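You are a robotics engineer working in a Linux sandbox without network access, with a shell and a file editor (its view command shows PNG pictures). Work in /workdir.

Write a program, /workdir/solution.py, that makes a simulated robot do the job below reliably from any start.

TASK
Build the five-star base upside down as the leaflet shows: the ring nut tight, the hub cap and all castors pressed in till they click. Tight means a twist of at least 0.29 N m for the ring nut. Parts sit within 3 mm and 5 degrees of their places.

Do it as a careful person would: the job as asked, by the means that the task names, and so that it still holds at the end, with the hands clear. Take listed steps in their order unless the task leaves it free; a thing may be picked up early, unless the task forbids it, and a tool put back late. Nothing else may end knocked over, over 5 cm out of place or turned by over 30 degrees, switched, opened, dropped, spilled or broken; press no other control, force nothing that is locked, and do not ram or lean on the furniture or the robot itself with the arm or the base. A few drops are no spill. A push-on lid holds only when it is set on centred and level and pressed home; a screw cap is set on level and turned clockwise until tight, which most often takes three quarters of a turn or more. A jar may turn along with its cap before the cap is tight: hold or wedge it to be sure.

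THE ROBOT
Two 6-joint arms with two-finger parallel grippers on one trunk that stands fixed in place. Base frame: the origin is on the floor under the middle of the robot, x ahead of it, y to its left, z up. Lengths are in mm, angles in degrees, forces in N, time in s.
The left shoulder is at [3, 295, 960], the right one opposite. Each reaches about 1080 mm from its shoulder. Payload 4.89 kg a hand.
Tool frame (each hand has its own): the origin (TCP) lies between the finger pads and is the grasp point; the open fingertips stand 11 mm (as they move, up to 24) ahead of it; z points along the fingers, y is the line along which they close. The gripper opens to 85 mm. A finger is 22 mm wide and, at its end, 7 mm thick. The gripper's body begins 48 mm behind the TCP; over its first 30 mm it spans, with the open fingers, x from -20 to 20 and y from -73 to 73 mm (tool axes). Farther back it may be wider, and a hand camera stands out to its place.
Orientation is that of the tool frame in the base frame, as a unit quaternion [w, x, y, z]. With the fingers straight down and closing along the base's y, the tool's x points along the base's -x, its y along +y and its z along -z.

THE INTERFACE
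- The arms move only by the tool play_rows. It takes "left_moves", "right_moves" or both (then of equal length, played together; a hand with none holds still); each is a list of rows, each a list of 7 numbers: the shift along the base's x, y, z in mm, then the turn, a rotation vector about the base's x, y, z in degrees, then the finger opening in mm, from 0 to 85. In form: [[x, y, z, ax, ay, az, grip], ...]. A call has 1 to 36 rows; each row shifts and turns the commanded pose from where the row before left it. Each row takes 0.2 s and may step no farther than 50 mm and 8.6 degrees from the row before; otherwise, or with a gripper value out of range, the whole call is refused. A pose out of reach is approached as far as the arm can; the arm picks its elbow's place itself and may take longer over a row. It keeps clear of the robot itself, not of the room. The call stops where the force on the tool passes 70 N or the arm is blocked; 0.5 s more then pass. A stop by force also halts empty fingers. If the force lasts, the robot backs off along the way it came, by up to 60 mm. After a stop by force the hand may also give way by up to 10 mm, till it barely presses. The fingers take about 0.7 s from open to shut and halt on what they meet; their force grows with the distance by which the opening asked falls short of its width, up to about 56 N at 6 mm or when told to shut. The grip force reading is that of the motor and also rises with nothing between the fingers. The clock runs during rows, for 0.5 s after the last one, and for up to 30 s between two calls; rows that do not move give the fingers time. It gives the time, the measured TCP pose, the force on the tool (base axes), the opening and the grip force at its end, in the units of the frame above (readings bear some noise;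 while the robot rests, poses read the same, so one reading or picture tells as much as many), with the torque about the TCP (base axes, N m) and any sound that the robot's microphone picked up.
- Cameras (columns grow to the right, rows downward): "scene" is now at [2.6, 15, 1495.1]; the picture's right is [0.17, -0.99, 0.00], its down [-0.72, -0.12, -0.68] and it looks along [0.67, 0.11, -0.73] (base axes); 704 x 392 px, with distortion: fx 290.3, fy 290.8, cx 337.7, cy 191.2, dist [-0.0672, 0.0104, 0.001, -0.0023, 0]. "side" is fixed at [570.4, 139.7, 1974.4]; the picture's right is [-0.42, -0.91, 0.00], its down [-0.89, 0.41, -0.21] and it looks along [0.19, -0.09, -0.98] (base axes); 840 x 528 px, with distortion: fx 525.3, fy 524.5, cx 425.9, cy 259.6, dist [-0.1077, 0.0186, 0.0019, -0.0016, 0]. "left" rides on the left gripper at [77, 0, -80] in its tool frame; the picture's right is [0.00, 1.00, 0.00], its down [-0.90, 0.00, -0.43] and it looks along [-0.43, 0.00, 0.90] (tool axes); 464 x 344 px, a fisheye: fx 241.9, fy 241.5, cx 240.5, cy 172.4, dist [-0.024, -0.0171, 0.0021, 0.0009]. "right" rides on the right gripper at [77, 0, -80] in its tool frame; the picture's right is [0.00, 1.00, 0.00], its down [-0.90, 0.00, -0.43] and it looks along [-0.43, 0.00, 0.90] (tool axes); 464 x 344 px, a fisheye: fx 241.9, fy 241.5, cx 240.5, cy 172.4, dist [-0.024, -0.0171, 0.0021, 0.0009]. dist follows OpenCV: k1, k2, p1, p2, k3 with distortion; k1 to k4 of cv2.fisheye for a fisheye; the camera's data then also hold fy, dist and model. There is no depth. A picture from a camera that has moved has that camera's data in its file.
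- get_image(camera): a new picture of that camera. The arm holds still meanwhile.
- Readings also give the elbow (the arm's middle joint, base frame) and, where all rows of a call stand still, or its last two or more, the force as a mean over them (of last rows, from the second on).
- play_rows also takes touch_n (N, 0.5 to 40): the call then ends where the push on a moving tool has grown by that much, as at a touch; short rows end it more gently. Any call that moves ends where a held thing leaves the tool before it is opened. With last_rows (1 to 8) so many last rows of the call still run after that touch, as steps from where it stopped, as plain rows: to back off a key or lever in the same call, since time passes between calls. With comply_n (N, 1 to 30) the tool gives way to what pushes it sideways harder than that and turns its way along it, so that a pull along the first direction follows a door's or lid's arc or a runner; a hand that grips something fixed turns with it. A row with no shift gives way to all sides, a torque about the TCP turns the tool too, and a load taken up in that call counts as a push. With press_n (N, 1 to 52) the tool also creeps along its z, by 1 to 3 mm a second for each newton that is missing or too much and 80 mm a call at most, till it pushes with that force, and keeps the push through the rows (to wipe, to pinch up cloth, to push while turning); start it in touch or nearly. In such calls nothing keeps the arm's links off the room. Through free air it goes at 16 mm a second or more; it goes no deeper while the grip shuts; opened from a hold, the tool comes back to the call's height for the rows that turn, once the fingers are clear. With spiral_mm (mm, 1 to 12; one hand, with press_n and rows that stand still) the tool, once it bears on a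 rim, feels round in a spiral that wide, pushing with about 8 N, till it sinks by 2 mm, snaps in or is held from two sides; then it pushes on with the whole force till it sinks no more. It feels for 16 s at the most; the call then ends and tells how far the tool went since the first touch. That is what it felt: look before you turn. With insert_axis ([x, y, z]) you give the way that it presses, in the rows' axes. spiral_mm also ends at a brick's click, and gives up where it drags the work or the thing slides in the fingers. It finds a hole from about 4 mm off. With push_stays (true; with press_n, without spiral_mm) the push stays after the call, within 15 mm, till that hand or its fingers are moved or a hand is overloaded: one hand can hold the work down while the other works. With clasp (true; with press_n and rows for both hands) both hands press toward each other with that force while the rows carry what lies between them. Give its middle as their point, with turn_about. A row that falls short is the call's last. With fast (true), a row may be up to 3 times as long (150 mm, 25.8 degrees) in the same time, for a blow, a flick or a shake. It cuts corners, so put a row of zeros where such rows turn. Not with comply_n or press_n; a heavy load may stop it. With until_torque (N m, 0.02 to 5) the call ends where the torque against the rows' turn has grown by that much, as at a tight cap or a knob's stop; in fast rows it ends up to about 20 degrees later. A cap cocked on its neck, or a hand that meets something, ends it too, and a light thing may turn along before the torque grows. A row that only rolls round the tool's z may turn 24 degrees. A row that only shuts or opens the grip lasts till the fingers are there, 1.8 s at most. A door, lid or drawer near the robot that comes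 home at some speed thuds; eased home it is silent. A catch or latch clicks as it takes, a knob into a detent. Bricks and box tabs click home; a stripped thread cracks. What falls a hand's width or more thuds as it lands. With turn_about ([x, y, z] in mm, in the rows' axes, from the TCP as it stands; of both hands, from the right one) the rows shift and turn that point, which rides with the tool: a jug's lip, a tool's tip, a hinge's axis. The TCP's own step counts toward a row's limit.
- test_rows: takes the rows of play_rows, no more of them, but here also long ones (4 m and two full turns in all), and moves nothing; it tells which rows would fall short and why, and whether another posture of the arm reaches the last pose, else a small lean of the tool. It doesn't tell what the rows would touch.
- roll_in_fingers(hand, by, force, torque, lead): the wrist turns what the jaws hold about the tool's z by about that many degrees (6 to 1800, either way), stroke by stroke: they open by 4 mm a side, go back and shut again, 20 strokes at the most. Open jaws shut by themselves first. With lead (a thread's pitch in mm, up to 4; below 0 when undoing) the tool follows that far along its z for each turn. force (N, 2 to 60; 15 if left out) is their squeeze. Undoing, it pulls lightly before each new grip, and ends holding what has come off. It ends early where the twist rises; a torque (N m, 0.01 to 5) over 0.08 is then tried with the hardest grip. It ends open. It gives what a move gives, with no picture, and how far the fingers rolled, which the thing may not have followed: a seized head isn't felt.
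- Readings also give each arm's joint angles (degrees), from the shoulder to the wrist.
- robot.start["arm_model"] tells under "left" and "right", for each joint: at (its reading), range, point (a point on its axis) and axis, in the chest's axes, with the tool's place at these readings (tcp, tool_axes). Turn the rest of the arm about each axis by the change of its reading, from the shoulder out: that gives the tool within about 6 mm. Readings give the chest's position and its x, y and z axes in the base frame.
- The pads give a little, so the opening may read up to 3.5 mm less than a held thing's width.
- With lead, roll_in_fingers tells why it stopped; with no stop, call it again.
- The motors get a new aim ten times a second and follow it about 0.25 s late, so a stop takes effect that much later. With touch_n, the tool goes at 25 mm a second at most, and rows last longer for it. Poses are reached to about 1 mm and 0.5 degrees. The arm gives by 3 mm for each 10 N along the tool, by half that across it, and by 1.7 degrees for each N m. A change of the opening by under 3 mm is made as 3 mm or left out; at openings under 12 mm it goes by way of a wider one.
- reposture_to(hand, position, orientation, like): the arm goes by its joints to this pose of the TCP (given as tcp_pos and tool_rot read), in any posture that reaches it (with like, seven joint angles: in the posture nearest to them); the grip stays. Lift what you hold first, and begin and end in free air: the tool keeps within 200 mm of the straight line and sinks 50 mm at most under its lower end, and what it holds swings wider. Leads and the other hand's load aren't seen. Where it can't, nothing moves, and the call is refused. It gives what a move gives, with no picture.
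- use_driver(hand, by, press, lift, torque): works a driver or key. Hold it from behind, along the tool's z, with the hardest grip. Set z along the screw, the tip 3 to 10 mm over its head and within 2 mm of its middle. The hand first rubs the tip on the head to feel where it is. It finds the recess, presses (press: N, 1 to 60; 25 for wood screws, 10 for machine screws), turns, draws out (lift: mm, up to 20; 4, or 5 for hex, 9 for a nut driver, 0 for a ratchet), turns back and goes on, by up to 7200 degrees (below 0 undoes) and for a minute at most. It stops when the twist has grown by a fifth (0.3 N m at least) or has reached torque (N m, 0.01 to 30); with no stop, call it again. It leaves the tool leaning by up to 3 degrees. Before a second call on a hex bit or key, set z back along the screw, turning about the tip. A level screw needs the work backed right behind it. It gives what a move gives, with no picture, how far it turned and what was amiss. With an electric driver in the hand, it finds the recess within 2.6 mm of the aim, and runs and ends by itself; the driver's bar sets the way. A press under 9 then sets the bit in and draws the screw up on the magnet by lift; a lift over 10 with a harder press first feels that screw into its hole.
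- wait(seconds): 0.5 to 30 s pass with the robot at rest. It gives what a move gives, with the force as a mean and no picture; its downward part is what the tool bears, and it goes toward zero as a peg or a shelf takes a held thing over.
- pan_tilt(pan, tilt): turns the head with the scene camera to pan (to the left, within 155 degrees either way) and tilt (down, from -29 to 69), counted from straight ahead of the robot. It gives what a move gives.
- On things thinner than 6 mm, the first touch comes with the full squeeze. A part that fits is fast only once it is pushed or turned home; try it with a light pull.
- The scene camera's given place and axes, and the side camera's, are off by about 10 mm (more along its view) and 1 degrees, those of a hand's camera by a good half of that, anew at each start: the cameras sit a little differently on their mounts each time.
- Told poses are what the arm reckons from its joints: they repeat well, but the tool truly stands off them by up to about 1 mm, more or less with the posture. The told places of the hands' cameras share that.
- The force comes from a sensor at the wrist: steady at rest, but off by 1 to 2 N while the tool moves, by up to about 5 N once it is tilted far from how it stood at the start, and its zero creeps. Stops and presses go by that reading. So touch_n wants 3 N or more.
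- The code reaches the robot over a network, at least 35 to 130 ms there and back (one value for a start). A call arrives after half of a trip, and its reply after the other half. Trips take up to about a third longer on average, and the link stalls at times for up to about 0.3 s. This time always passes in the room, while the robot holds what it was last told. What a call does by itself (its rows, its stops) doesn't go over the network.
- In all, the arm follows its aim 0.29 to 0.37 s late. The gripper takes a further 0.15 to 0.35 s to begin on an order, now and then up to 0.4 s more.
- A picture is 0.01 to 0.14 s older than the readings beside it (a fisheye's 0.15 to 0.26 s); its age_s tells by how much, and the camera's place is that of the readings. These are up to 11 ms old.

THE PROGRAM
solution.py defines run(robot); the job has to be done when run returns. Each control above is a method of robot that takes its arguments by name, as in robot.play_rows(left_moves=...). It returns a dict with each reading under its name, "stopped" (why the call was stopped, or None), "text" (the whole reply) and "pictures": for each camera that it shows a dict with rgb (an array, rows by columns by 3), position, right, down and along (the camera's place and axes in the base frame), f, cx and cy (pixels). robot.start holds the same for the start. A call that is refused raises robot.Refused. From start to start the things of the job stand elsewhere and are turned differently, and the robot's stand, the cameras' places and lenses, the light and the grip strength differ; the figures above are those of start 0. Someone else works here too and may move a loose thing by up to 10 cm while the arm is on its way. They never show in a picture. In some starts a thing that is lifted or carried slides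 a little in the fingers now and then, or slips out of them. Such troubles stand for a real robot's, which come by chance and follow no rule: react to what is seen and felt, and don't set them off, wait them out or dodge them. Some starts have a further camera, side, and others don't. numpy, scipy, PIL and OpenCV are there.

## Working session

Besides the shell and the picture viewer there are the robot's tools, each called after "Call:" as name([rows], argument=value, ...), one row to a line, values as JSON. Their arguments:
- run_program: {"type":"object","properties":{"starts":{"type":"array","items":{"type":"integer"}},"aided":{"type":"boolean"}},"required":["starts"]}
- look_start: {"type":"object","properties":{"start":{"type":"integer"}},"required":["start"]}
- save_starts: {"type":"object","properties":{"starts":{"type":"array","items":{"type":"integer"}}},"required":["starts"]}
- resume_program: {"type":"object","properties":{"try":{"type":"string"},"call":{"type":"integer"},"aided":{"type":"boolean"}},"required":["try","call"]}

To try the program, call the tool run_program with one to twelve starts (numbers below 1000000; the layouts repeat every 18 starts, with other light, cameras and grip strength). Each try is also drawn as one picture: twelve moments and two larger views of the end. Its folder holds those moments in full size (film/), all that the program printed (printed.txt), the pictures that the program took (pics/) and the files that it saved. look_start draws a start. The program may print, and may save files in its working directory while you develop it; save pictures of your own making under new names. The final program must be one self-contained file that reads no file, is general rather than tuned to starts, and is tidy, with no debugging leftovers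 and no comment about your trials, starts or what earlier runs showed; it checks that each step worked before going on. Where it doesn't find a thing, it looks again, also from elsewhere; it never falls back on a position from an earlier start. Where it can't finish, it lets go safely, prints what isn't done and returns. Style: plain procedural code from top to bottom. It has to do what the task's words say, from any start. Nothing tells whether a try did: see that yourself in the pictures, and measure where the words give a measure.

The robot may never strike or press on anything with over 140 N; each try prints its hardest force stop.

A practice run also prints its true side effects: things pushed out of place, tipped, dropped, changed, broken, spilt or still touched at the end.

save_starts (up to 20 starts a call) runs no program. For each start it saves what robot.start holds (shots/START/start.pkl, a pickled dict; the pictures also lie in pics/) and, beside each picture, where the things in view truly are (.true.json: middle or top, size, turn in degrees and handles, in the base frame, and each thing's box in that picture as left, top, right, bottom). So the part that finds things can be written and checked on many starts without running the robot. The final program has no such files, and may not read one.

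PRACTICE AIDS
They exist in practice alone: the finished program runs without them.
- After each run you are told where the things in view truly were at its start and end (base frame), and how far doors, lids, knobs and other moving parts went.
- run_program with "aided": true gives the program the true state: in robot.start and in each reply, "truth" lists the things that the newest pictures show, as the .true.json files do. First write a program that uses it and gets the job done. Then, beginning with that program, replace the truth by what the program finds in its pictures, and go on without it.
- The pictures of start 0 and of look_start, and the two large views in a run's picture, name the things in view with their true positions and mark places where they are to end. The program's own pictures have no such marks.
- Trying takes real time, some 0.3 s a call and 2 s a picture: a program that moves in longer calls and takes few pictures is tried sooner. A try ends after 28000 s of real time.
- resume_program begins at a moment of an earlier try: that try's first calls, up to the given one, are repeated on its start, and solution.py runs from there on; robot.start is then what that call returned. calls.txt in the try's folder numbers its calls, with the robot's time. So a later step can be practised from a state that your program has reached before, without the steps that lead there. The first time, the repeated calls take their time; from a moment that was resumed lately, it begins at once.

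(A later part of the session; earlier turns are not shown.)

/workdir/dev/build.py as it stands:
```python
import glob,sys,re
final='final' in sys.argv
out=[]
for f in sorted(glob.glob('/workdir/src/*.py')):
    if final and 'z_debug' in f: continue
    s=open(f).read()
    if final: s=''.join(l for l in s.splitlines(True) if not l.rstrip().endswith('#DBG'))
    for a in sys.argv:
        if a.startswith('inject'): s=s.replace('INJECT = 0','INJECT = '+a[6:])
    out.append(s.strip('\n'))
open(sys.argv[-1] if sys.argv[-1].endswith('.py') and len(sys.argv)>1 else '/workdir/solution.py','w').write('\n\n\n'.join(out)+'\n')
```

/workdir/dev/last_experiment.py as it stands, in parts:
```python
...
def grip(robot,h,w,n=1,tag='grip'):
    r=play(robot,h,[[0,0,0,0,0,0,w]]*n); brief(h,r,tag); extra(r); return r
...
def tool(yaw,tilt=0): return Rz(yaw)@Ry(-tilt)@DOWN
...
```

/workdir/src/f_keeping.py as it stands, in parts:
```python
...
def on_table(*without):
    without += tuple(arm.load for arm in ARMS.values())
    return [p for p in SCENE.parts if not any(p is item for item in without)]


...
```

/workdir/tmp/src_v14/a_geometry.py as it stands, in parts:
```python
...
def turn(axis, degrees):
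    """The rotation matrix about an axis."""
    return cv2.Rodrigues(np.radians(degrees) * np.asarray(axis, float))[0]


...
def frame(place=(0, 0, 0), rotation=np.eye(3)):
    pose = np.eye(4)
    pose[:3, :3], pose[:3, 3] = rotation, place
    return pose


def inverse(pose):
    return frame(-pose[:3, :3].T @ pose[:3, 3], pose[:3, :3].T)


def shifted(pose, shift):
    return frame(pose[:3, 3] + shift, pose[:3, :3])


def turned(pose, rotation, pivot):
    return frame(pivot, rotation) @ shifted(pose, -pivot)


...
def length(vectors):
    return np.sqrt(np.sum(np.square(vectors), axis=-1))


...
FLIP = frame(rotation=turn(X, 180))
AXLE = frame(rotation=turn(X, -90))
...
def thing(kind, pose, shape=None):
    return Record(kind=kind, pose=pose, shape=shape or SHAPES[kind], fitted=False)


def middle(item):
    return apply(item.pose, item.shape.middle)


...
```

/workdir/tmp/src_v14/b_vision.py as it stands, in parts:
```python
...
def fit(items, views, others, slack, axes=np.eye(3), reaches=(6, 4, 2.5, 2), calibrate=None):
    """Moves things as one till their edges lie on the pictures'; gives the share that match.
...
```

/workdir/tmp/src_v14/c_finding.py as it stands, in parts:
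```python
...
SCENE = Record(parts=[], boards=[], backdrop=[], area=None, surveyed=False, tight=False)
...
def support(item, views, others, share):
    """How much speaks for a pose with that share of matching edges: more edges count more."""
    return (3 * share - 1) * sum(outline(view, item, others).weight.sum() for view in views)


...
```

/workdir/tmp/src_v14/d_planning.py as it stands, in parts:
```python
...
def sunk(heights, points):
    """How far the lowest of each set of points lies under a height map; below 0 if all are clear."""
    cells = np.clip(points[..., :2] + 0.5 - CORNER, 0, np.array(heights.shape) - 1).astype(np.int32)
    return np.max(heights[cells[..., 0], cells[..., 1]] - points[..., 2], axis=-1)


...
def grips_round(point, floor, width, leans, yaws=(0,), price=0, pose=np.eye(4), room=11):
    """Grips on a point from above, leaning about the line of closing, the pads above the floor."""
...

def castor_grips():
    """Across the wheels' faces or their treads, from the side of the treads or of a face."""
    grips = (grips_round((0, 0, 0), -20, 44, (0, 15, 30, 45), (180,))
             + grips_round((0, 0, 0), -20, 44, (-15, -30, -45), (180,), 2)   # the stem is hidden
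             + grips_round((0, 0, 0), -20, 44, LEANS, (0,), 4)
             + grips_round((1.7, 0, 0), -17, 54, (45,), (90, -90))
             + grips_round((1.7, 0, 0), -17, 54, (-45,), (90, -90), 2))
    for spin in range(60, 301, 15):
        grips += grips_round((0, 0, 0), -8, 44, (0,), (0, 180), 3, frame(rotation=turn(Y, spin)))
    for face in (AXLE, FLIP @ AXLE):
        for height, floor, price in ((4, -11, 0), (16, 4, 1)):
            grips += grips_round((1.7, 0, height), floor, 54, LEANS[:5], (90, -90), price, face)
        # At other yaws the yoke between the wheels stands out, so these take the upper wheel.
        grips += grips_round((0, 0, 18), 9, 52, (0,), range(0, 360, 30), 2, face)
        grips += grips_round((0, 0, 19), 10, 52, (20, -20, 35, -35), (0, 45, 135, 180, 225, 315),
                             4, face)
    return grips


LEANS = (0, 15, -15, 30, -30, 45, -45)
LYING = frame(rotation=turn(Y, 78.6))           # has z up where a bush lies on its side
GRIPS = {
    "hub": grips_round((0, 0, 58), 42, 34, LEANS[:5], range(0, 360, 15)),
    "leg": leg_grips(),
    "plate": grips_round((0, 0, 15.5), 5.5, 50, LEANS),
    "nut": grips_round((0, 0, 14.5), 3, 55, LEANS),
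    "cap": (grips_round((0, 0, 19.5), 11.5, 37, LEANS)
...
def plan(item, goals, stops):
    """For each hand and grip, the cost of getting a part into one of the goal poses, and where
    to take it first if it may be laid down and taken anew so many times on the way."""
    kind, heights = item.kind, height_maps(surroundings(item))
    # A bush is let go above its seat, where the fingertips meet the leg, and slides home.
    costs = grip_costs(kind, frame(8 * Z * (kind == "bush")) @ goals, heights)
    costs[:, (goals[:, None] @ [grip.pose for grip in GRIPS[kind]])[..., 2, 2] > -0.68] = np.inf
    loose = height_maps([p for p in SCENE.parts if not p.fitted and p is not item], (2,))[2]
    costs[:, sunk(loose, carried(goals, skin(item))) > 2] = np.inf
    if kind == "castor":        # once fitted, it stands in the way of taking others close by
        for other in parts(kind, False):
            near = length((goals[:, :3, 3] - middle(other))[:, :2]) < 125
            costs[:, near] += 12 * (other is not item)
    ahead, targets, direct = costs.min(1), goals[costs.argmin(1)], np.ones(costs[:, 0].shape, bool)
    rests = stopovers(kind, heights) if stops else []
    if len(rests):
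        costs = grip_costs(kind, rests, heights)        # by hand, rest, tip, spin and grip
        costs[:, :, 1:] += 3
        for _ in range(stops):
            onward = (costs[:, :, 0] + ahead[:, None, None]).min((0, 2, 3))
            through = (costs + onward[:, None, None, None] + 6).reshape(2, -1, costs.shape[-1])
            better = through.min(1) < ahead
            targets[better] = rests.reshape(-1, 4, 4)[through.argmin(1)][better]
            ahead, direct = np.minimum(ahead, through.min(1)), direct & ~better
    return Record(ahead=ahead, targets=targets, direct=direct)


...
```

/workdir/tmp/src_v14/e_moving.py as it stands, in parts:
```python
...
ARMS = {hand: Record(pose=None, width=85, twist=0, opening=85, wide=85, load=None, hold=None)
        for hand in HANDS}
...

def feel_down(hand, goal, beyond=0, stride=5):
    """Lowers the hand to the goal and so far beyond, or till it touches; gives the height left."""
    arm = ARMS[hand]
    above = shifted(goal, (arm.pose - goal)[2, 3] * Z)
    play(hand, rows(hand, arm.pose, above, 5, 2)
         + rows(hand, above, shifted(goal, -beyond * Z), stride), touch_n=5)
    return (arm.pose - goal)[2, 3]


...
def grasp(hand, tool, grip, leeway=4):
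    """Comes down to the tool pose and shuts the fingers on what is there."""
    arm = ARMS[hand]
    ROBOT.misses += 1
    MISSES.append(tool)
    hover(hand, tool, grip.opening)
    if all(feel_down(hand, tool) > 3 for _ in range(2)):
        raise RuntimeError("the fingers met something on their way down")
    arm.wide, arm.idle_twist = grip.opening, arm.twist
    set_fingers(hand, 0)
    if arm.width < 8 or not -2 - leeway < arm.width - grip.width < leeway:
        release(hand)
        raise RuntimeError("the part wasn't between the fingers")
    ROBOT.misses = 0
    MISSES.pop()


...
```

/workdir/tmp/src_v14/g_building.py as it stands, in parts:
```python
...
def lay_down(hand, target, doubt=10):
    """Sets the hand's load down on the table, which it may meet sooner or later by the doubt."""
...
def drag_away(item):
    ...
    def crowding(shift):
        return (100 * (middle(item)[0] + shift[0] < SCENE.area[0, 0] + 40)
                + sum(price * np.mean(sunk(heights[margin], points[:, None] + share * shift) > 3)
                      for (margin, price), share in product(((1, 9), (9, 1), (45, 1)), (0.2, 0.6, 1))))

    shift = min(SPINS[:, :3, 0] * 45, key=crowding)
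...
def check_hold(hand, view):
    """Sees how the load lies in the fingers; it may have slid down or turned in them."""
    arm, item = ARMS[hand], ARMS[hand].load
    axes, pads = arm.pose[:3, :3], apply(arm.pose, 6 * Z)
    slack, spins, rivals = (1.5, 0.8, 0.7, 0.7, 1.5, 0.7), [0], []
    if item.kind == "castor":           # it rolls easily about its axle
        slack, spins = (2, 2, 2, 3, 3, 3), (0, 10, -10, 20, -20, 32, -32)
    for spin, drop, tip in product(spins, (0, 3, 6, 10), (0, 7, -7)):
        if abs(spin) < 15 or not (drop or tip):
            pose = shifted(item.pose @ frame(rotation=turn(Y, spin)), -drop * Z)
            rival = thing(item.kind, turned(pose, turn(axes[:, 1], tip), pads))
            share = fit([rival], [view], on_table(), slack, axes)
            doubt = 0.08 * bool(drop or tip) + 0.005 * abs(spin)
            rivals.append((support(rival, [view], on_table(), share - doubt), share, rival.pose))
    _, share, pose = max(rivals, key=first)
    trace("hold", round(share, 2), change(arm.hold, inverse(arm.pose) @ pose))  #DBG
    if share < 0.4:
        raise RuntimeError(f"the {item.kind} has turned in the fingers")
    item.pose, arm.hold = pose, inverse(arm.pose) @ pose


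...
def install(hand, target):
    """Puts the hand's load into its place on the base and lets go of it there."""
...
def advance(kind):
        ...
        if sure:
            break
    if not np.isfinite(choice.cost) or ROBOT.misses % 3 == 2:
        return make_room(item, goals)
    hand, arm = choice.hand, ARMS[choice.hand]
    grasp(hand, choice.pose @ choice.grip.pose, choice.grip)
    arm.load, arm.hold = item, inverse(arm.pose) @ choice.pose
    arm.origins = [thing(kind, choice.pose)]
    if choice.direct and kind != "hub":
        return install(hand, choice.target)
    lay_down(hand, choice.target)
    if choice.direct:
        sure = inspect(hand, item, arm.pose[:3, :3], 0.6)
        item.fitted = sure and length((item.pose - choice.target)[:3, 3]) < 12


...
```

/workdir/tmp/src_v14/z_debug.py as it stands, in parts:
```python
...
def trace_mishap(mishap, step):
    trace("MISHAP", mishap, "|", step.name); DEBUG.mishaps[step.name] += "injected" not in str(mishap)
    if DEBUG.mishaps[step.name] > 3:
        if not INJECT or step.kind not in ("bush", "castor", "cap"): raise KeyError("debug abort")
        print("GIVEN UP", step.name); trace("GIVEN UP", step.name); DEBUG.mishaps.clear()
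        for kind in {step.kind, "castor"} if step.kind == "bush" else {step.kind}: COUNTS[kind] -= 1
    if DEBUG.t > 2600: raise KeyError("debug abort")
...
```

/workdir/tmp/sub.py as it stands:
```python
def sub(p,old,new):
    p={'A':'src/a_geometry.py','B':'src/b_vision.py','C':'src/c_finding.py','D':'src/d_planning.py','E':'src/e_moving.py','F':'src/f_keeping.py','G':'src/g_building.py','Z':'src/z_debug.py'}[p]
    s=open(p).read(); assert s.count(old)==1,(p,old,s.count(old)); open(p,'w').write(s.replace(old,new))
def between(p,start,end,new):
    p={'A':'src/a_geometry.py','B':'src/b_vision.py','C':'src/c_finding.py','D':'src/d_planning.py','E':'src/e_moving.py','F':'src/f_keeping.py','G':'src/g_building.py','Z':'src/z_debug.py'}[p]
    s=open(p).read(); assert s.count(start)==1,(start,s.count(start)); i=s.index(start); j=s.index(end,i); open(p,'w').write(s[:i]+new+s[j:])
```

View /workdir/tmp/v.png

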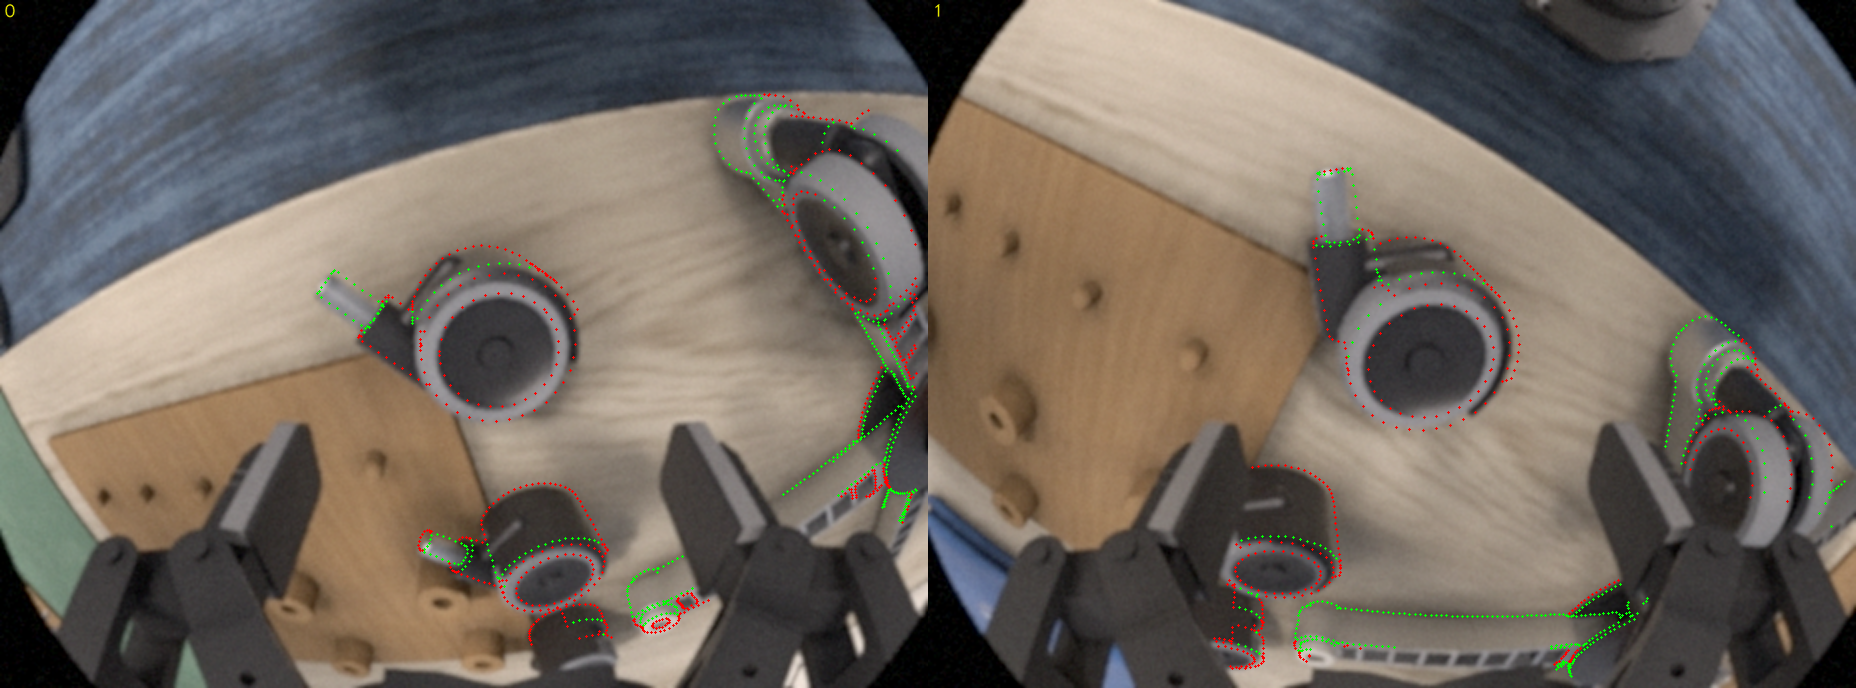

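```bash
cd /workdir && python3 - <<'E'
exec(open('tmp/sub.py').read())
between('D','def castor_grips():','LEANS = (0, 15','''def castor_grips():
    """Across the wheels' faces or their treads, from the side of the treads or of a face."""
    grips = (grips_round((0, 0, 0), -20, 44, (0, 15, 30, 45), (180,))
             + grips_round((0, 0, 0), -20, 44, (-15, -30, -45), (180,), 2)   # the stem is hidden
             + grips_round((0, 0, 0), -20, 44, LEANS, (0,), 4))
    # Square to the stem, one pad bears on the stem's boss, which holds less surely than a tread.
    for spin, x, width, price in ((-25, 0, 50, 0), (0, 1.7, 54, 6)):
        across = partial(grips_round, width=width, yaws=(90, -90), room=65 - width)
        pose = frame(rotation=turn(Y, spin))
        for lean, extra in ((45, 0), (-45, 2)):
            grips += across((x, 0, 0), -17, leans=(lean,), price=price + extra, pose=pose)
        for face, (height, floor, extra) in product(FACES, ((4, -11, 0), (16, 4, 1))):
            grips += across((x, 0, height), floor, leans=LEANS[:5], price=price + extra,
                            pose=pose @ face)
    for spin in range(60, 301, 15):
        grips += grips_round((0, 0, 0), -8, 44, (0,), (0, 180), 3, frame(rotation=turn(Y, spin)))
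    for face in FACES:      # at other yaws the boss stands out, so these take the upper wheel
        grips += grips_round((0, 0, 18), 9, 52, (0,), range(0, 360, 30), 3, face)
        grips += grips_round((0, 0, 19), 10, 52, (20, -20, 35, -35), (0, 45, 135, 180, 225, 315),
                             5, face)
    return grips


''')
sub('D','LYING = frame(','FACES = (AXLE, FLIP @ AXLE)                     # have z up where a castor lies on a wheel\nLYING = frame(')
sub('D','[..., 2, 2] > -0.68] = np.inf','[..., 2, 2] > -0.63] = np.inf')
sub('E','''def feel_down(hand, goal, beyond=0, stride=5):
    """Lowers the hand to the goal and so far beyond, or till it touches; gives the height left."""
    arm = ARMS[hand]
    above = shifted(goal, (arm.pose - goal)[2, 3] * Z)
''','''def feel_down(hand, goal, beyond=0, stride=5, up=Z):
    """Lowers the hand to the goal and so far beyond, or till it touches; gives the height left."""
    arm = ARMS[hand]
    above = shifted(goal, (arm.pose - goal)[2, 3] * up / up[2])
''')
sub('E','''    if all(feel_down(hand, tool) > 3 for _ in range(2)):
''','''    along_pads = Z - tool[2, 1] * tool[:3, 1]
    if all(feel_down(hand, tool, up=along_pads) > 3 for _ in range(2)):
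''')
sub('G','''    for spin, drop, tip in product(spins, (0, 3, 6, 10), (0, 7, -7)):
        if abs(spin) < 15 or not (drop or tip):
            pose = shifted(item.pose @ frame(rotation=turn(Y, spin)), -drop * Z)
            rival = thing(item.kind, turned(pose, turn(axes[:, 1], tip), pads))
            share = fit([rival], [view], on_table(), slack, axes)
            doubt = 0.08 * bool(drop or tip) + 0.005 * abs(spin)
            rivals.append((support(rival, [view], on_table(), share - doubt), share, rival.pose))
''','''    former = item.pose[:3, :3] @ arm.origins[0].pose[2, :3]     # what was up when it was lifted
    slides = [(0, Z), *product((3, 6, 10), [Z] if former[2] > 0.9 else [Z, former])]
    for spin, (drop, up), tip in product(spins, slides, (0, 7, -7)):
        if abs(spin) < 15 or not (drop or tip):
            pose = shifted(item.pose @ frame(rotation=turn(Y, spin)), -drop * up)
            rival = thing(item.kind, turned(pose, turn(axes[:, 1], tip), pads))
            share = fit([rival], [view], on_table(), slack, axes)
            doubt = 0.08 * bool(drop or tip) + 0.005 * abs(spin)
            rivals.append((support(rival, [view], on_table(), share - doubt), share, rival.pose))
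''')
sub('G','''    if choice.direct and kind != "hub":
        return install(hand, choice.target)
    lay_down(hand, choice.target)
    if choice.direct:
''','''    choice.grip.price += 2                      # it stays so if this grip fails the part
    (install if choice.direct and kind != "hub" else lay_down)(hand, choice.target)
    choice.grip.price -= 2
    if choice.direct and kind == "hub":
''')
sub('Z','DEBUG.mishaps[step.name] > 3','DEBUG.mishaps[step.name] > 5')
E
sed -n 1,12p tmp/sub.py; sed -n 150,180p src/d_planning.py; cat tmp/t10.py; grep -n "castor" dev/mock.py | head -20
```

```text
def sub(p,old,new):
    p={'A':'src/a_geometry.py','B':'src/b_vision.py','C':'src/c_finding.py','D':'src/d_planning.py','E':'src/e_moving.py','F':'src/f_keeping.py','G':'src/g_building.py','Z':'src/z_debug.py'}[p]
    s=open(p).read(); assert s.count(old)==1,(p,old,s.count(old)); open(p,'w').write(s.replace(old,new))
def between(p,start,end,new):
    p={'A':'src/a_geometry.py','B':'src/b_vision.py','C':'src/c_finding.py','D':'src/d_planning.py','E':'src/e_moving.py','F':'src/f_keeping.py','G':'src/g_building.py','Z':'src/z_debug.py'}[p]
    s=open(p).read(); assert s.count(start)==1,(start,s.count(start)); i=s.index(start); j=s.index(end,i); open(p,'w').write(s[:i]+new+s[j:])


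def castor_grips():
    """Across the wheels' faces or their treads, from the side of the treads or of a face."""
    grips = (grips_round((0, 0, 0), -20, 44, (0, 15, 30, 45), (180,))
             + grips_round((0, 0, 0), -20, 44, (-15, -30, -45), (180,), 2)   # the stem is hidden
             + grips_round((0, 0, 0), -20, 44, LEANS, (0,), 4))
    # Square to the stem, one pad bears on the stem's boss, which holds less surely than a tread.
    for spin, x, width, price in ((-25, 0, 50, 0), (0, 1.7, 54, 6)):
        across = partial(grips_round, width=width, yaws=(90, -90), room=65 - width)
        pose = frame(rotation=turn(Y, spin))
        for lean, extra in ((45, 0), (-45, 2)):
            grips += across((x, 0, 0), -17, leans=(lean,), price=price + extra, pose=pose)
        for face, (height, floor, extra) in product(FACES, ((4, -11, 0), (16, 4, 1))):
            grips += across((x, 0, height), floor, leans=LEANS[:5], price=price + extra,
                            pose=pose @ face)
    for spin in range(60, 301, 15):
        grips += grips_round((0, 0, 0), -8, 44, (0,), (0, 180), 3, frame(rotation=turn(Y, spin)))
    for face in FACES:      # at other yaws the boss stands out, so these take the upper wheel
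        grips += grips_round((0, 0, 18), 9, 52, (0,), range(0, 360, 30), 3, face)
        grips += grips_round((0, 0, 19), 10, 52, (20, -20, 35, -35), (0, 45, 135, 180, 225, 315),
                             5, face)
    return grips


LEANS = (0, 15, -15, 30, -30, 45, -45)
FACES = (AXLE, FLIP @ AXLE)                     # have z up where a castor lies on a wheel
LYING = frame(rotation=turn(Y, 78.6))           # has z up where a bush lies on its side
GRIPS = {
    "hub": grips_round((0, 0, 58), 42, 34, LEANS[:5], range(0, 360, 15)),
    "leg": leg_grips(),
exec(open('dev/off.py').read())
ROT=float(os.environ.get('ROT',0))
for s in map(int,sys.argv[1:]):
    V=survey_views(s); find_furniture(V)
    SCENE.parts=[thing(k,p) for k,p in pickle.load(open(f'tmp/parts{s}.pkl','rb'))]
    for p in SCENE.parts:
        r=at_rest(p)
        if p.kind!='castor' and length(corners(r)-corners(p)).max()<6: p.pose=r.pose
    t0=time.time(); hub=parts('hub')[0]; site=building_site(hub); out=['%d site %s %.0f (%.1fs)'%(s,(site[:2,3]-(SCENE.area[0,0],0)),heading(site[:3,0]),time.time()-t0)]
    c=handiest([hub],np.array([site@frame(rotation=r) for r in STAR])); hub.pose=site; hub.fitted=True; out.append('hub %s %.1f'%(c.hand[0],c.cost))
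    for kind in ('leg','plate','nut','cap','bush','castor'):
        o=kind+':'; t0=time.time()
        if kind=='cap':
            for p in base(): p.pose=turned(p.pose,turn(Z,ROT*(-1)**s),hub.pose[:3,3].copy())
        for n in range(14):
            L=parts(kind,False)
            if not L: break
            c=handiest(L,np.concatenate(vacancies(kind)))
            if not np.isfinite(c.cost): o+=" STUCK"; break

            T=c.pose@c.grip.pose; T2=c.target@c.grip.pose
            o+=' %s%s%.0f(%d>%d)'%(c.hand[0],'' if c.direct else '*',c.cost,angle_between(T[:3,2],-Z)+.5,angle_between(T2[:3,2],-Z)+.5); c.item.pose=c.target; c.item.fitted=c.direct
            if not c.direct: c.item.pose=at_rest(c.item).pose
        out.append(o+' [%.0fs]'%(time.time()-t0))
    print('\n   '.join([' '.join(out[:2])+' '+out[2],' '.join(out[3:6]),*out[6:]]),flush=True)
8:    if p.kind!='castor': p.pose=at_rest(p).pose
28:               'bush':[p.pose@frame((SOCKET,0,9.8)) for p in W if p.kind=='leg'],'castor':[p.pose@frame(4.9*Z) for p in W if p.kind=='bush']}.get(k,[])
29:        pt=apply(it.pose,STEM*(k=='castor'))
46:                if s.err is not None: it.pose=shifted(it.pose,(s.seat[:3,3]-apply(it.pose,STEM*(it.kind=='castor'))))
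```

```bash
cd /workdir && (ROT=6 python3 tmp/t10.py 0 1 2 3 4 5 6 7 > tmp/o1.txt 2>&1 &  ROT=6 python3 tmp/t10.py 8 9 10 11 12 13 14 15 > tmp/o2.txt 2>&1; wait); grep -hE "castor|Error" tmp/o1.txt tmp/o2.txt; grep -c STUCK tmp/o1.txt tmp/o2.txt
```

```text
   castor: r0(1>0) r1(2>0) r4(28>50) r6(51>50) r*11(2>0) l4(45>50) [8s]
   castor: r0(1>0) l6(44>50) r*10(1>0) l4(45>50) r*12(0>0) l4(45>50) r*12(1>0) l4(45>50) [16s]
   castor: r0(1>0) r4(45>50) r4(32>50) r*10(1>0) l4(45>50) r*12(0>0) l4(45>50) [11s]
   castor: r0(1>0) l3(29>50) l*11(1>0) l4(45>50) r*12(0>0) l4(45>50) l*13(1>0) l4(45>50) [17s]
   castor: r0(1>0) l5(45>50) r6(51>50) r8(45>50) r*12(0>0) l4(45>50) [10s]
   castor: r0(0>0) l5(45>50) r*11(17>0) r4(45>50) r*12(2>0) l4(45>50) r*12(0>0) l4(45>50) [17s]
   castor: r4(47>50) r*10(0>0) l4(45>50) r*10(16>0) l4(45>50) r*11(1>0) l4(45>50) r*12(1>0) l4(45>50) [21s]
   castor: r4(45>50) r7(45>50) r*12(2>0) l4(45>50) l*22(36>55) l1(31>15) r*13(29>30) l4(45>50) [14s]
   castor: r4(46>50) l5(47>50) r7(46>50) l*10(1>0) l4(45>50) r*11(15>15) l4(45>50) [12s]
   castor: r6(44>50) l*10(2>0) r4(45>50) r*12(2>0) l4(45>50) r*12(0>0) l4(45>50) r*12(2>0) l4(45>50) [21s]
   castor: l4(32>50) r5(51>50) l*10(1>0) r4(45>50) l*12(14>15) l4(45>50) r*12(0>0) l4(45>50) [17s]
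   castor: r1(1>0) r*10(16>0) r4(45>50) l*14(14>15) l4(45>50) r5(44>50) r*13(30>30) l4(45>50) [19s]
   castor: l4(36>50) r4(45>50) r*10(0>0) l4(45>50) r*11(14>15) l4(45>50) r*13(14>15) l4(45>50) [16s]
   castor: r0(1>0) r4(46>50) l5(45>50) r*12(1>0) l4(45>50) r*14(13>15) l4(45>50) [10s]
   castor: r5(61>50) l7(31>45) r*12(0>0) l4(45>50) r*12(1>0) l4(45>50) l*21(34>55) l1(31>15) [14s]
   castor: r0(2>0) r4(52>50) l5(56>50) r*11(11>0) r0(1>0) l4(45>50) [9s]
tmp/o1.txt:0
tmp/o2.txt:0
```

```bash
cd /workdir && python3 dev/build.py final tmp/final.py && awk 'length>100 {print FILENAME": "FNR": "$0}' tmp/final.py; python3 -m pyflakes tmp/final.py 2>&1 | head; wc -l tmp/final.py; python3 dev/build.py && timeout 500 python3 dev/mock.py 7 2>&1 | tail -12
```

```text
tmp/final.py: 789:     """How far the lowest of each set of points lies under a height map; below 0 if all are clear."""
tmp/final.py: 815:         cost += 10 * ((length((tools - miss)[:, :3, 3]) < 25) & (tools[:, :3, 2] @ miss[:3, 2] > 0.85)
tmp/final.py: 1168:     way[:, 2, 3] = np.minimum(np.maximum.accumulate(level), np.maximum.accumulate(level[::-1])[::-1])
tmp/final.py: 1316:     """Moves the base by that move which the views bear out best; tells whether they bear out any."""
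tmp/final.py: 1471:                       for (margin, price), share in product(((1, 9), (9, 1), (45, 1)), (0.2, 0.6, 1))))
tmp/final.py: 1667:     """Screws the ring nut down stroke by stroke, till it bears more than the twist that is asked."""
python3.13: No module named pyflakes
1756 tmp/final.py
610 released left castor gap 0.0 err 0.16 tilt 0.0
625 released left castor gap -0.1 err None tilt 90.0
Mishap: the part wasn't between the fingers.
671 released left castor gap -1.4 err None tilt 90.0
Mishap: the part wasn't between the fingers.
729 released left castor gap 0.0 err None tilt 90.0
761 released right castor gap 0.0 err 0.4 tilt 0.1
787 released right castor gap 0.0 err None tilt 90.0
818 released left castor gap 0.0 err 0.14 tilt 0.1
The base is built.
t 825.6000000000432
real 146.47677659988403
```

```bash
cd /workdir && grep -B9 MISHAP runs/mock/log.txt | grep -v view | cut -c1-150; sed -n 1,60p dev/mock.py | cut -c1-220
```

```text
"""kinematic mock: python3 dev/mock.py START  (runs in tmp/mockSTART)"""
import os,sys
exec(open('/workdir/dev/off.py').read())
S=int(sys.argv[1]); opts=sys.argv[2:]
V=survey_views(S); find_furniture(V)
W=[thing(k,p) for k,p in pickle.load(open(f'/workdir/tmp/parts{S}.pkl','rb'))]
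for p in W:
    if p.kind!='castor': p.pose=at_rest(p).pose
B=list(SCENE.boards); FRONT=SCENE.area[0,0]; v0=V[0]
rng=np.random.default_rng(S); TM={h:frame(rng.normal(0,3,3),turn(rng.normal(0,.35,3),1)) for h in HANDS}
uu,vv=np.meshgrid(np.arange(464),np.arange(344)); d=(np.stack([uu,vv],-1).reshape(-1,2)-v0.centre)/v0.focus; b=length(d); a=b.copy()
for _ in range(8): a=b/(1+a**2*np.polyval(v0.bend[::-1],a**2))
RAYS=np.c_[d/(b[:,None]+1e-9)*np.sin(a)[:,None],np.cos(a)]
CAM=frame((77,0,-80),np.array([[0,1,0],[-0.9028,0,-0.4302],[-0.4302,0,0.9028]]).T)
COL=np.array([(190,165,140),(105,75,50),(30,30,30),(95,95,95),(150,150,150),(110,110,110),(170,170,170),(55,55,55),(4,4,4),(215,210,200),(190,70,20),(40,40,40)],float)
class Robot:
    class Refused(Exception): pass
    def __init__(s):
        s.p={'left':frame((559,45,1024),DOWN),'right':frame((490,-418,1028),DOWN)}; s.w={h:85. for h in HANDS}; s.held={h:None for h in HANDS}; s.t=0; s.nut=0; s.M=0; s.picks=0; s.start=s.reply(None,'')
    def reply(s,stop,text):
        r=dict(t=s.t,stopped=stop,text=text)
        for h in HANDS:
            q=Rot.from_matrix(s.p[h][:3,:3]).as_quat(); r.update({h+'_tcp_pos':s.p[h][:3,3].round(1).tolist(),h+'_tool_rot':np.r_[q[3],q[:3]].round(3).tolist(),h+'_gripper_width':s.w[h],h+'_ft_force':[0,0,0],h+'_moment':
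        return r
    def floor(s,it):
        hub=[p for p in W if p.kind=='hub'][0]; k=it.kind
        seats={'leg':[hub.pose@frame(r@X*PIN,r) for r in STAR],'plate':[hub.pose@frame(29.8*Z)],'nut':[hub.pose@frame((54-6.4*min(s.nut,1090)/1090)*Z)],'cap':[hub.pose@frame(62.8*Z)],
               'bush':[p.pose@frame((SOCKET,0,9.8)) for p in W if p.kind=='leg'],'castor':[p.pose@frame(4.9*Z) for p in W if p.kind=='bush']}.get(k,[])
        pt=apply(it.pose,STEM*(k=='castor'))
        for se in seats:
            e=length((pt-se[:3,3])[:2])
            if e<6: s.err=e; s.seat=se; return pt[2]-se[2,3]
        s.err=None
        return corners(it)[:,2].min()-(TOP+9*any(np.all(abs(apply(inverse(b.pose),middle(it))[:2])<b.shape.corners.max(0)[:2]) for b in B))
    def play_rows(s,left_moves=None,right_moves=None,fast=False,touch_n=None,press_n=None,until_torque=None,**kw):
        h='left' if left_moves else 'right'; R=np.array(left_moves or right_moves); stop=None; text=''
        assert len(R)<=36 and R.shape[1]==7 and R[:,6].min()>=0 and R[:,6].max()<=85
        for r in R:
            rv=length(r[3:6]); roll=rv>0 and abs(unit(r[3:6])@s.p[h][:3,2])>.9999 and not r[:3].any()
            assert length(r[:3])<=50*(3 if fast else 1) and rv<=(25.8 if fast else 24.001 if roll else 8.601),(r,fast)
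        for r in R:
            s.t+=.2; old=s.p[h]; s.p[h]=frame(old[:3,3]+r[:3],turn(r[3:6],1)@old[:3,:3]); T=s.p[h]
            if wrist(h,T[:3,3],T[:3,2]).stretch>820 or abs(roll_of(h,T))>174: print('REACH',s.t,h,T[:3,3],wrist(h,T[:3,3],T[:3,2]).stretch,roll_of(h,T))
            if s.held[h] and r[6]>s.w[h]:
                it=s.held[h][0]; s.held[h]=None; s.M=0; gap=s.floor(it); it.pose=shifted(it.pose,-gap*Z)
                if s.err is not None: it.pose=shifted(it.pose,(s.seat[:3,3]-apply(it.pose,STEM*(it.kind=='castor'))))
                if s.err is None: it.pose=at_rest(it).pose
                print('%.0f released'%s.t,h,it.kind,'gap %.1f'%gap,'err',s.err and round(s.err,2),'tilt %.1f'%angle_between(it.pose[:3,2],Z),flush=True)
            if not s.held[h]:
                s.w[h]=float(r[6])
                if r[6]==0:
                    for it in W:
                        if length(middle(it)-T[:3,3])>120: continue
                        g=np.array([(x,0,fingertip(30)-z) for x in np.linspace(-10,10,9) for z in np.linspace(1,30,12)]); f=[]
                        for sg in (1,-1):
                            eye=apply(T,np.array([0,sg*3000.,10])); f.append((3000-cast([it],eye,unit(apply(T,g)-eye))[0]).max())
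                        if np.isfinite(f[0]+f[1]) and max(f)<42 and min(f)>0:
                            it.pose=shifted(it.pose,-T[:3,1]*(f[0]-f[1])/2*(it.kind!='nut' or not s.nut)); s.held[h]=(it,inverse(T)@it.pose); s.w[h]=float(f[0]+f[1]); s.picks+=1
            if s.held[h]:
                it,hold=s.held[h]; it.pose=T@hold; gap=s.floor(it)grep: runs/mock/log.txt: No such file or directory
```

```bash
cd /workdir && grep -B9 MISHAP tmp/mock7/log.txt | grep -v view | cut -c1-150; grep -h -A4 -E "choice .* (62|136) castor" runs/013_start3[79]/log.txt | cut -c1-140 | tail -24; python3 - <<'E'
import glob,numpy as np,os
os.chdir('/workdir')
src=''.join(open(f).read() for f in sorted(glob.glob('tmp/src_v13/[a-d]_*.py')))
exec(src)
np.set_printoptions(suppress=True,precision=2)
for i in (62,136):
    g=GRIPS['castor'][i]; print(i,g.pose[:3,1],g.pose[:3,2],g.pose[:3,3],g.width)
E
```

```text
 620.0    . l 12 [924.3 -18.8 826.2] lean 24 roll -71 F [0 0 0] Mz 0 w 85.0  
 620.0 inspect 0.91 castor [949.5 -25.7 761.9] z[ 0.46  0.89 -0.03] yaw 152.5 moved [-0.1 -0.2 -0.1] [-0.7  0.1 -0.1]
 620.0 choice left 21.7 False 158 castor [949.5 -25.7 761.9] z[ 0.46  0.89 -0.03] yaw 152.5
 622.8    . l 10 [948.1 -18.7 811.2] lean 36 roll -56 F [0 0 0] Mz 0 w 63.0  
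 624.4    . l 5 touch_=5 [948.2 -18.7 795.2] lean 36 roll -56 F [0 0 0] Mz 0 w 63.0  
 625.2    . l 1 [948.2 -18.7 795.2] lean 36 roll -56 F [0 0 0] Mz 0 w 57.78662109375  
 626.0    . l 1 [948.2 -18.7 795.2] lean 36 roll -56 F [0 0 0] Mz 0 w 63.0  
 626.8    . l 1 [944.2  -4.4 815.4] lean 36 roll -57 F [0 0 0] Mz 0 w 63.0  
 626.8 MISHAP the part wasn't between the fingers | fitting 2 castor(s)
--
 665.8    . l 6 [915.   41.9 825.2] lean 18 roll 105 F [0 0 0] Mz 0 w 85.0  
 665.8 inspect 0.91 castor [934.2  27.1 760.4] z[ 0.75 -0.66 -0.01] yaw -131.5 moved [-0.1 -0.   0. ] [ 0.3 -0.2 -0.4]
 665.8 choice left 22.6 False 203 castor [934.2  27.1 760.4] z[ 0.75 -0.66 -0.01] yaw -131.5
 668.6    . l 10 [933.9  32.6 809.5] lean 34 roll 103 F [0 0 0] Mz 0 w 63.0  
 670.2    . l 5 touch_=5 [933.9  32.7 794. ] lean 34 roll 103 F [0 0 0] Mz 0 w 63.0  
 671.0    . l 1 [933.9  32.7 794. ] lean 34 roll 103 F [0 0 0] Mz 0 w 60.399169921875  
 671.8    . l 1 [933.9  32.7 794. ] lean 34 roll 103 F [0 0 0] Mz 0 w 63.0  
 672.6    . l 1 [933.1  46.6 814.7] lean 34 roll 102 F [0 0 0] Mz 0 w 63.0  
 672.6 MISHAP the part wasn't between the fingers | fitting 2 castor(s)
--
1581.5 choice right 12.1 False 136 castor [ 658.1 -284.6  770.1] z[ 0.2  -0.98 -0.01] yaw -168.6
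1592.1    . r 8 [ 659.2 -283.8  847.8] lean 0 roll 30 F [-0.1  0.   1.2] Mz -0.02 w 85.1  
1592.1    view 277 right
1594.8    . r 8 [ 664.3 -285.9  839.2] lean 0 roll -15 F [-0.1  0.   1.1] Mz 0.0 w 85.1  
1594.8    view 278 right
--
1594.8 choice right 12.1 False 136 castor [ 658.2 -284.7  769.8] z[ 0.18 -0.98  0.  ] yaw -169.4
1599.2    . r 5 [ 658.7 -285.1  815.3] lean 1 roll -20 F [-0.4  0.3  1.2] Mz -0.01 w 63.3  
1601.5    . r 9 touch_=5 [ 658.5 -284.5  793.5] lean 1 roll -20 F [-0.2 -0.1  0.8] Mz -0.02 w 63.3 the force on the tool changed by as much 
1603.2    . r 4 touch_=5 [ 657.3 -284.6  780.4] lean 1 roll -20 F [ 0.1 -0.2  1. ] Mz -0.01 w 63.3  
1605.5    . r 1 [ 657.2 -284.5  780.6] lean 1 roll -20 F [ 0.4 -0.1  1. ] Mz -0.01 w 58.8  
--
1643.0 choice right 12.1 False 136 castor [ 653.7 -289.3  768.5] z[ 0.22 -0.97 -0.05] yaw -167.5
1658.1    . r 11 [ 654.7 -288.2  846.2] lean 0 roll 30 F [-0.2  0.2  0.5] Mz -0.01 w 85.1  
1658.1    view 289 right
1660.7    . r 8 [ 659.7 -290.6  838. ] lean 0 roll -14 F [0.  0.1 1.6] Mz -0.01 w 85.1  
1660.7    view 290 right
--
1660.7 choice right 12.1 False 136 castor [ 654.8 -289.4  769.4] z[ 0.22 -0.98  0.  ] yaw -167.5
1665.2    . r 5 [ 654.9 -289.6  814.6] lean 1 roll -17 F [-0.1  0.2  1.8] Mz 0.0 w 63.3  
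1667.5    . r 9 touch_=5 [ 654.8 -289.2  793.6] lean 0 roll -17 F [0.  0.  0.2] Mz -0.01 w 63.3 the force on the tool changed by as much 
1669.2    . r 4 touch_=5 [ 654.9 -289.3  780.3] lean 1 roll -18 F [0.  0.6 1.1] Mz -0.02 w 63.3  
1671.2    . r 1 [ 655.  -289.2  780.5] lean 0 roll -17 F [-1.  -0.2  4. ] Mz -0.01 w 60.7  
62 [-0.5   0.   -0.87] [ 0. -1. -0.] [0.   9.99 0.  ] 52
136 [-0.5  -0.   -0.87] [ 0.  1. -0.] [ 0.   -9.99  0.  ] 52
```

```bash
cd /workdir && python3 - <<'E'
exec(open('tmp/sub.py').read())
sub('D','((-25, 0, 50, 0), (0, 1.7, 54, 6))','((-23, 0, 50, 0), (0, 1.7, 54, 6))')
sub('D','"""How far the lowest of each set of points lies under a height map; below 0 if all are clear."""','"""How far the lowest of each set of points lies under a height map; below 0 if clear."""')
sub('D','''        cost += 10 * ((length((tools - miss)[:, :3, 3]) < 25) & (tools[:, :3, 2] @ miss[:3, 2] > 0.85)
                      & (abs(tools[:, :3, 1] @ miss[:3, 1]) > 0.95))
''','''        seen = inverse(miss) @ tools
        cost += 10 * ((length(seen[:, :3, 3]) < 25) & (seen[:, 2, 2] > 0.85)
                      & (abs(seen[:, 1, 1]) > 0.95))
''')
sub('E','''    way[:, 2, 3] = np.minimum(np.maximum.accumulate(level), np.maximum.accumulate(level[::-1])[::-1])
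''','''    rising, falling = np.maximum.accumulate(level), np.maximum.accumulate(level[::-1])[::-1]
    way[:, 2, 3] = np.minimum(rising, falling)
''')
sub('F','"""Moves the base by that move which the views bear out best; tells whether they bear out any."""','"""Moves the base by the move that the views bear out best; tells whether they bear out any."""')
sub('G','''        return (100 * (middle(item)[0] + shift[0] < SCENE.area[0, 0] + 40)
                + sum(price * np.mean(sunk(heights[margin], points[:, None] + share * shift) > 3)
                      for (margin, price), share in product(((1, 9), (9, 1), (45, 1)), (0.2, 0.6, 1))))
''','''        swept = np.concatenate([points + share * shift for share in (0.2, 0.6, 1)])[:, None]
        return (100 * (middle(item)[0] + shift[0] < SCENE.area[0, 0] + 40)
                + sum(price * np.mean(sunk(heights[margin], swept) > 3)
                      for margin, price in ((1, 9), (9, 1), (45, 1))))
''')
sub('G','"""Screws the ring nut down stroke by stroke, till it bears more than the twist that is asked."""','"""Screws the ring nut down stroke by stroke, till it bears more twist than is asked."""')
E
python3 dev/build.py final tmp/final.py && awk 'length>100 {print FILENAME": "FNR": "$0}' tmp/final.py; python3 dev/build.py && timeout 500 python3 dev/mock.py 2 2>&1 | tail -8
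```

```text
585 released left castor gap 0.0 err 0.1 tilt 0.1
609 released right castor gap 0.0 err None tilt 90.0
640 released left castor gap 0.0 err 0.09 tilt 0.2
662 released right castor gap 0.0 err None tilt 90.0
694 released left castor gap 0.0 err 0.05 tilt 0.1
The base is built.
t 703.0000000000213
real 129.89403223991394
```

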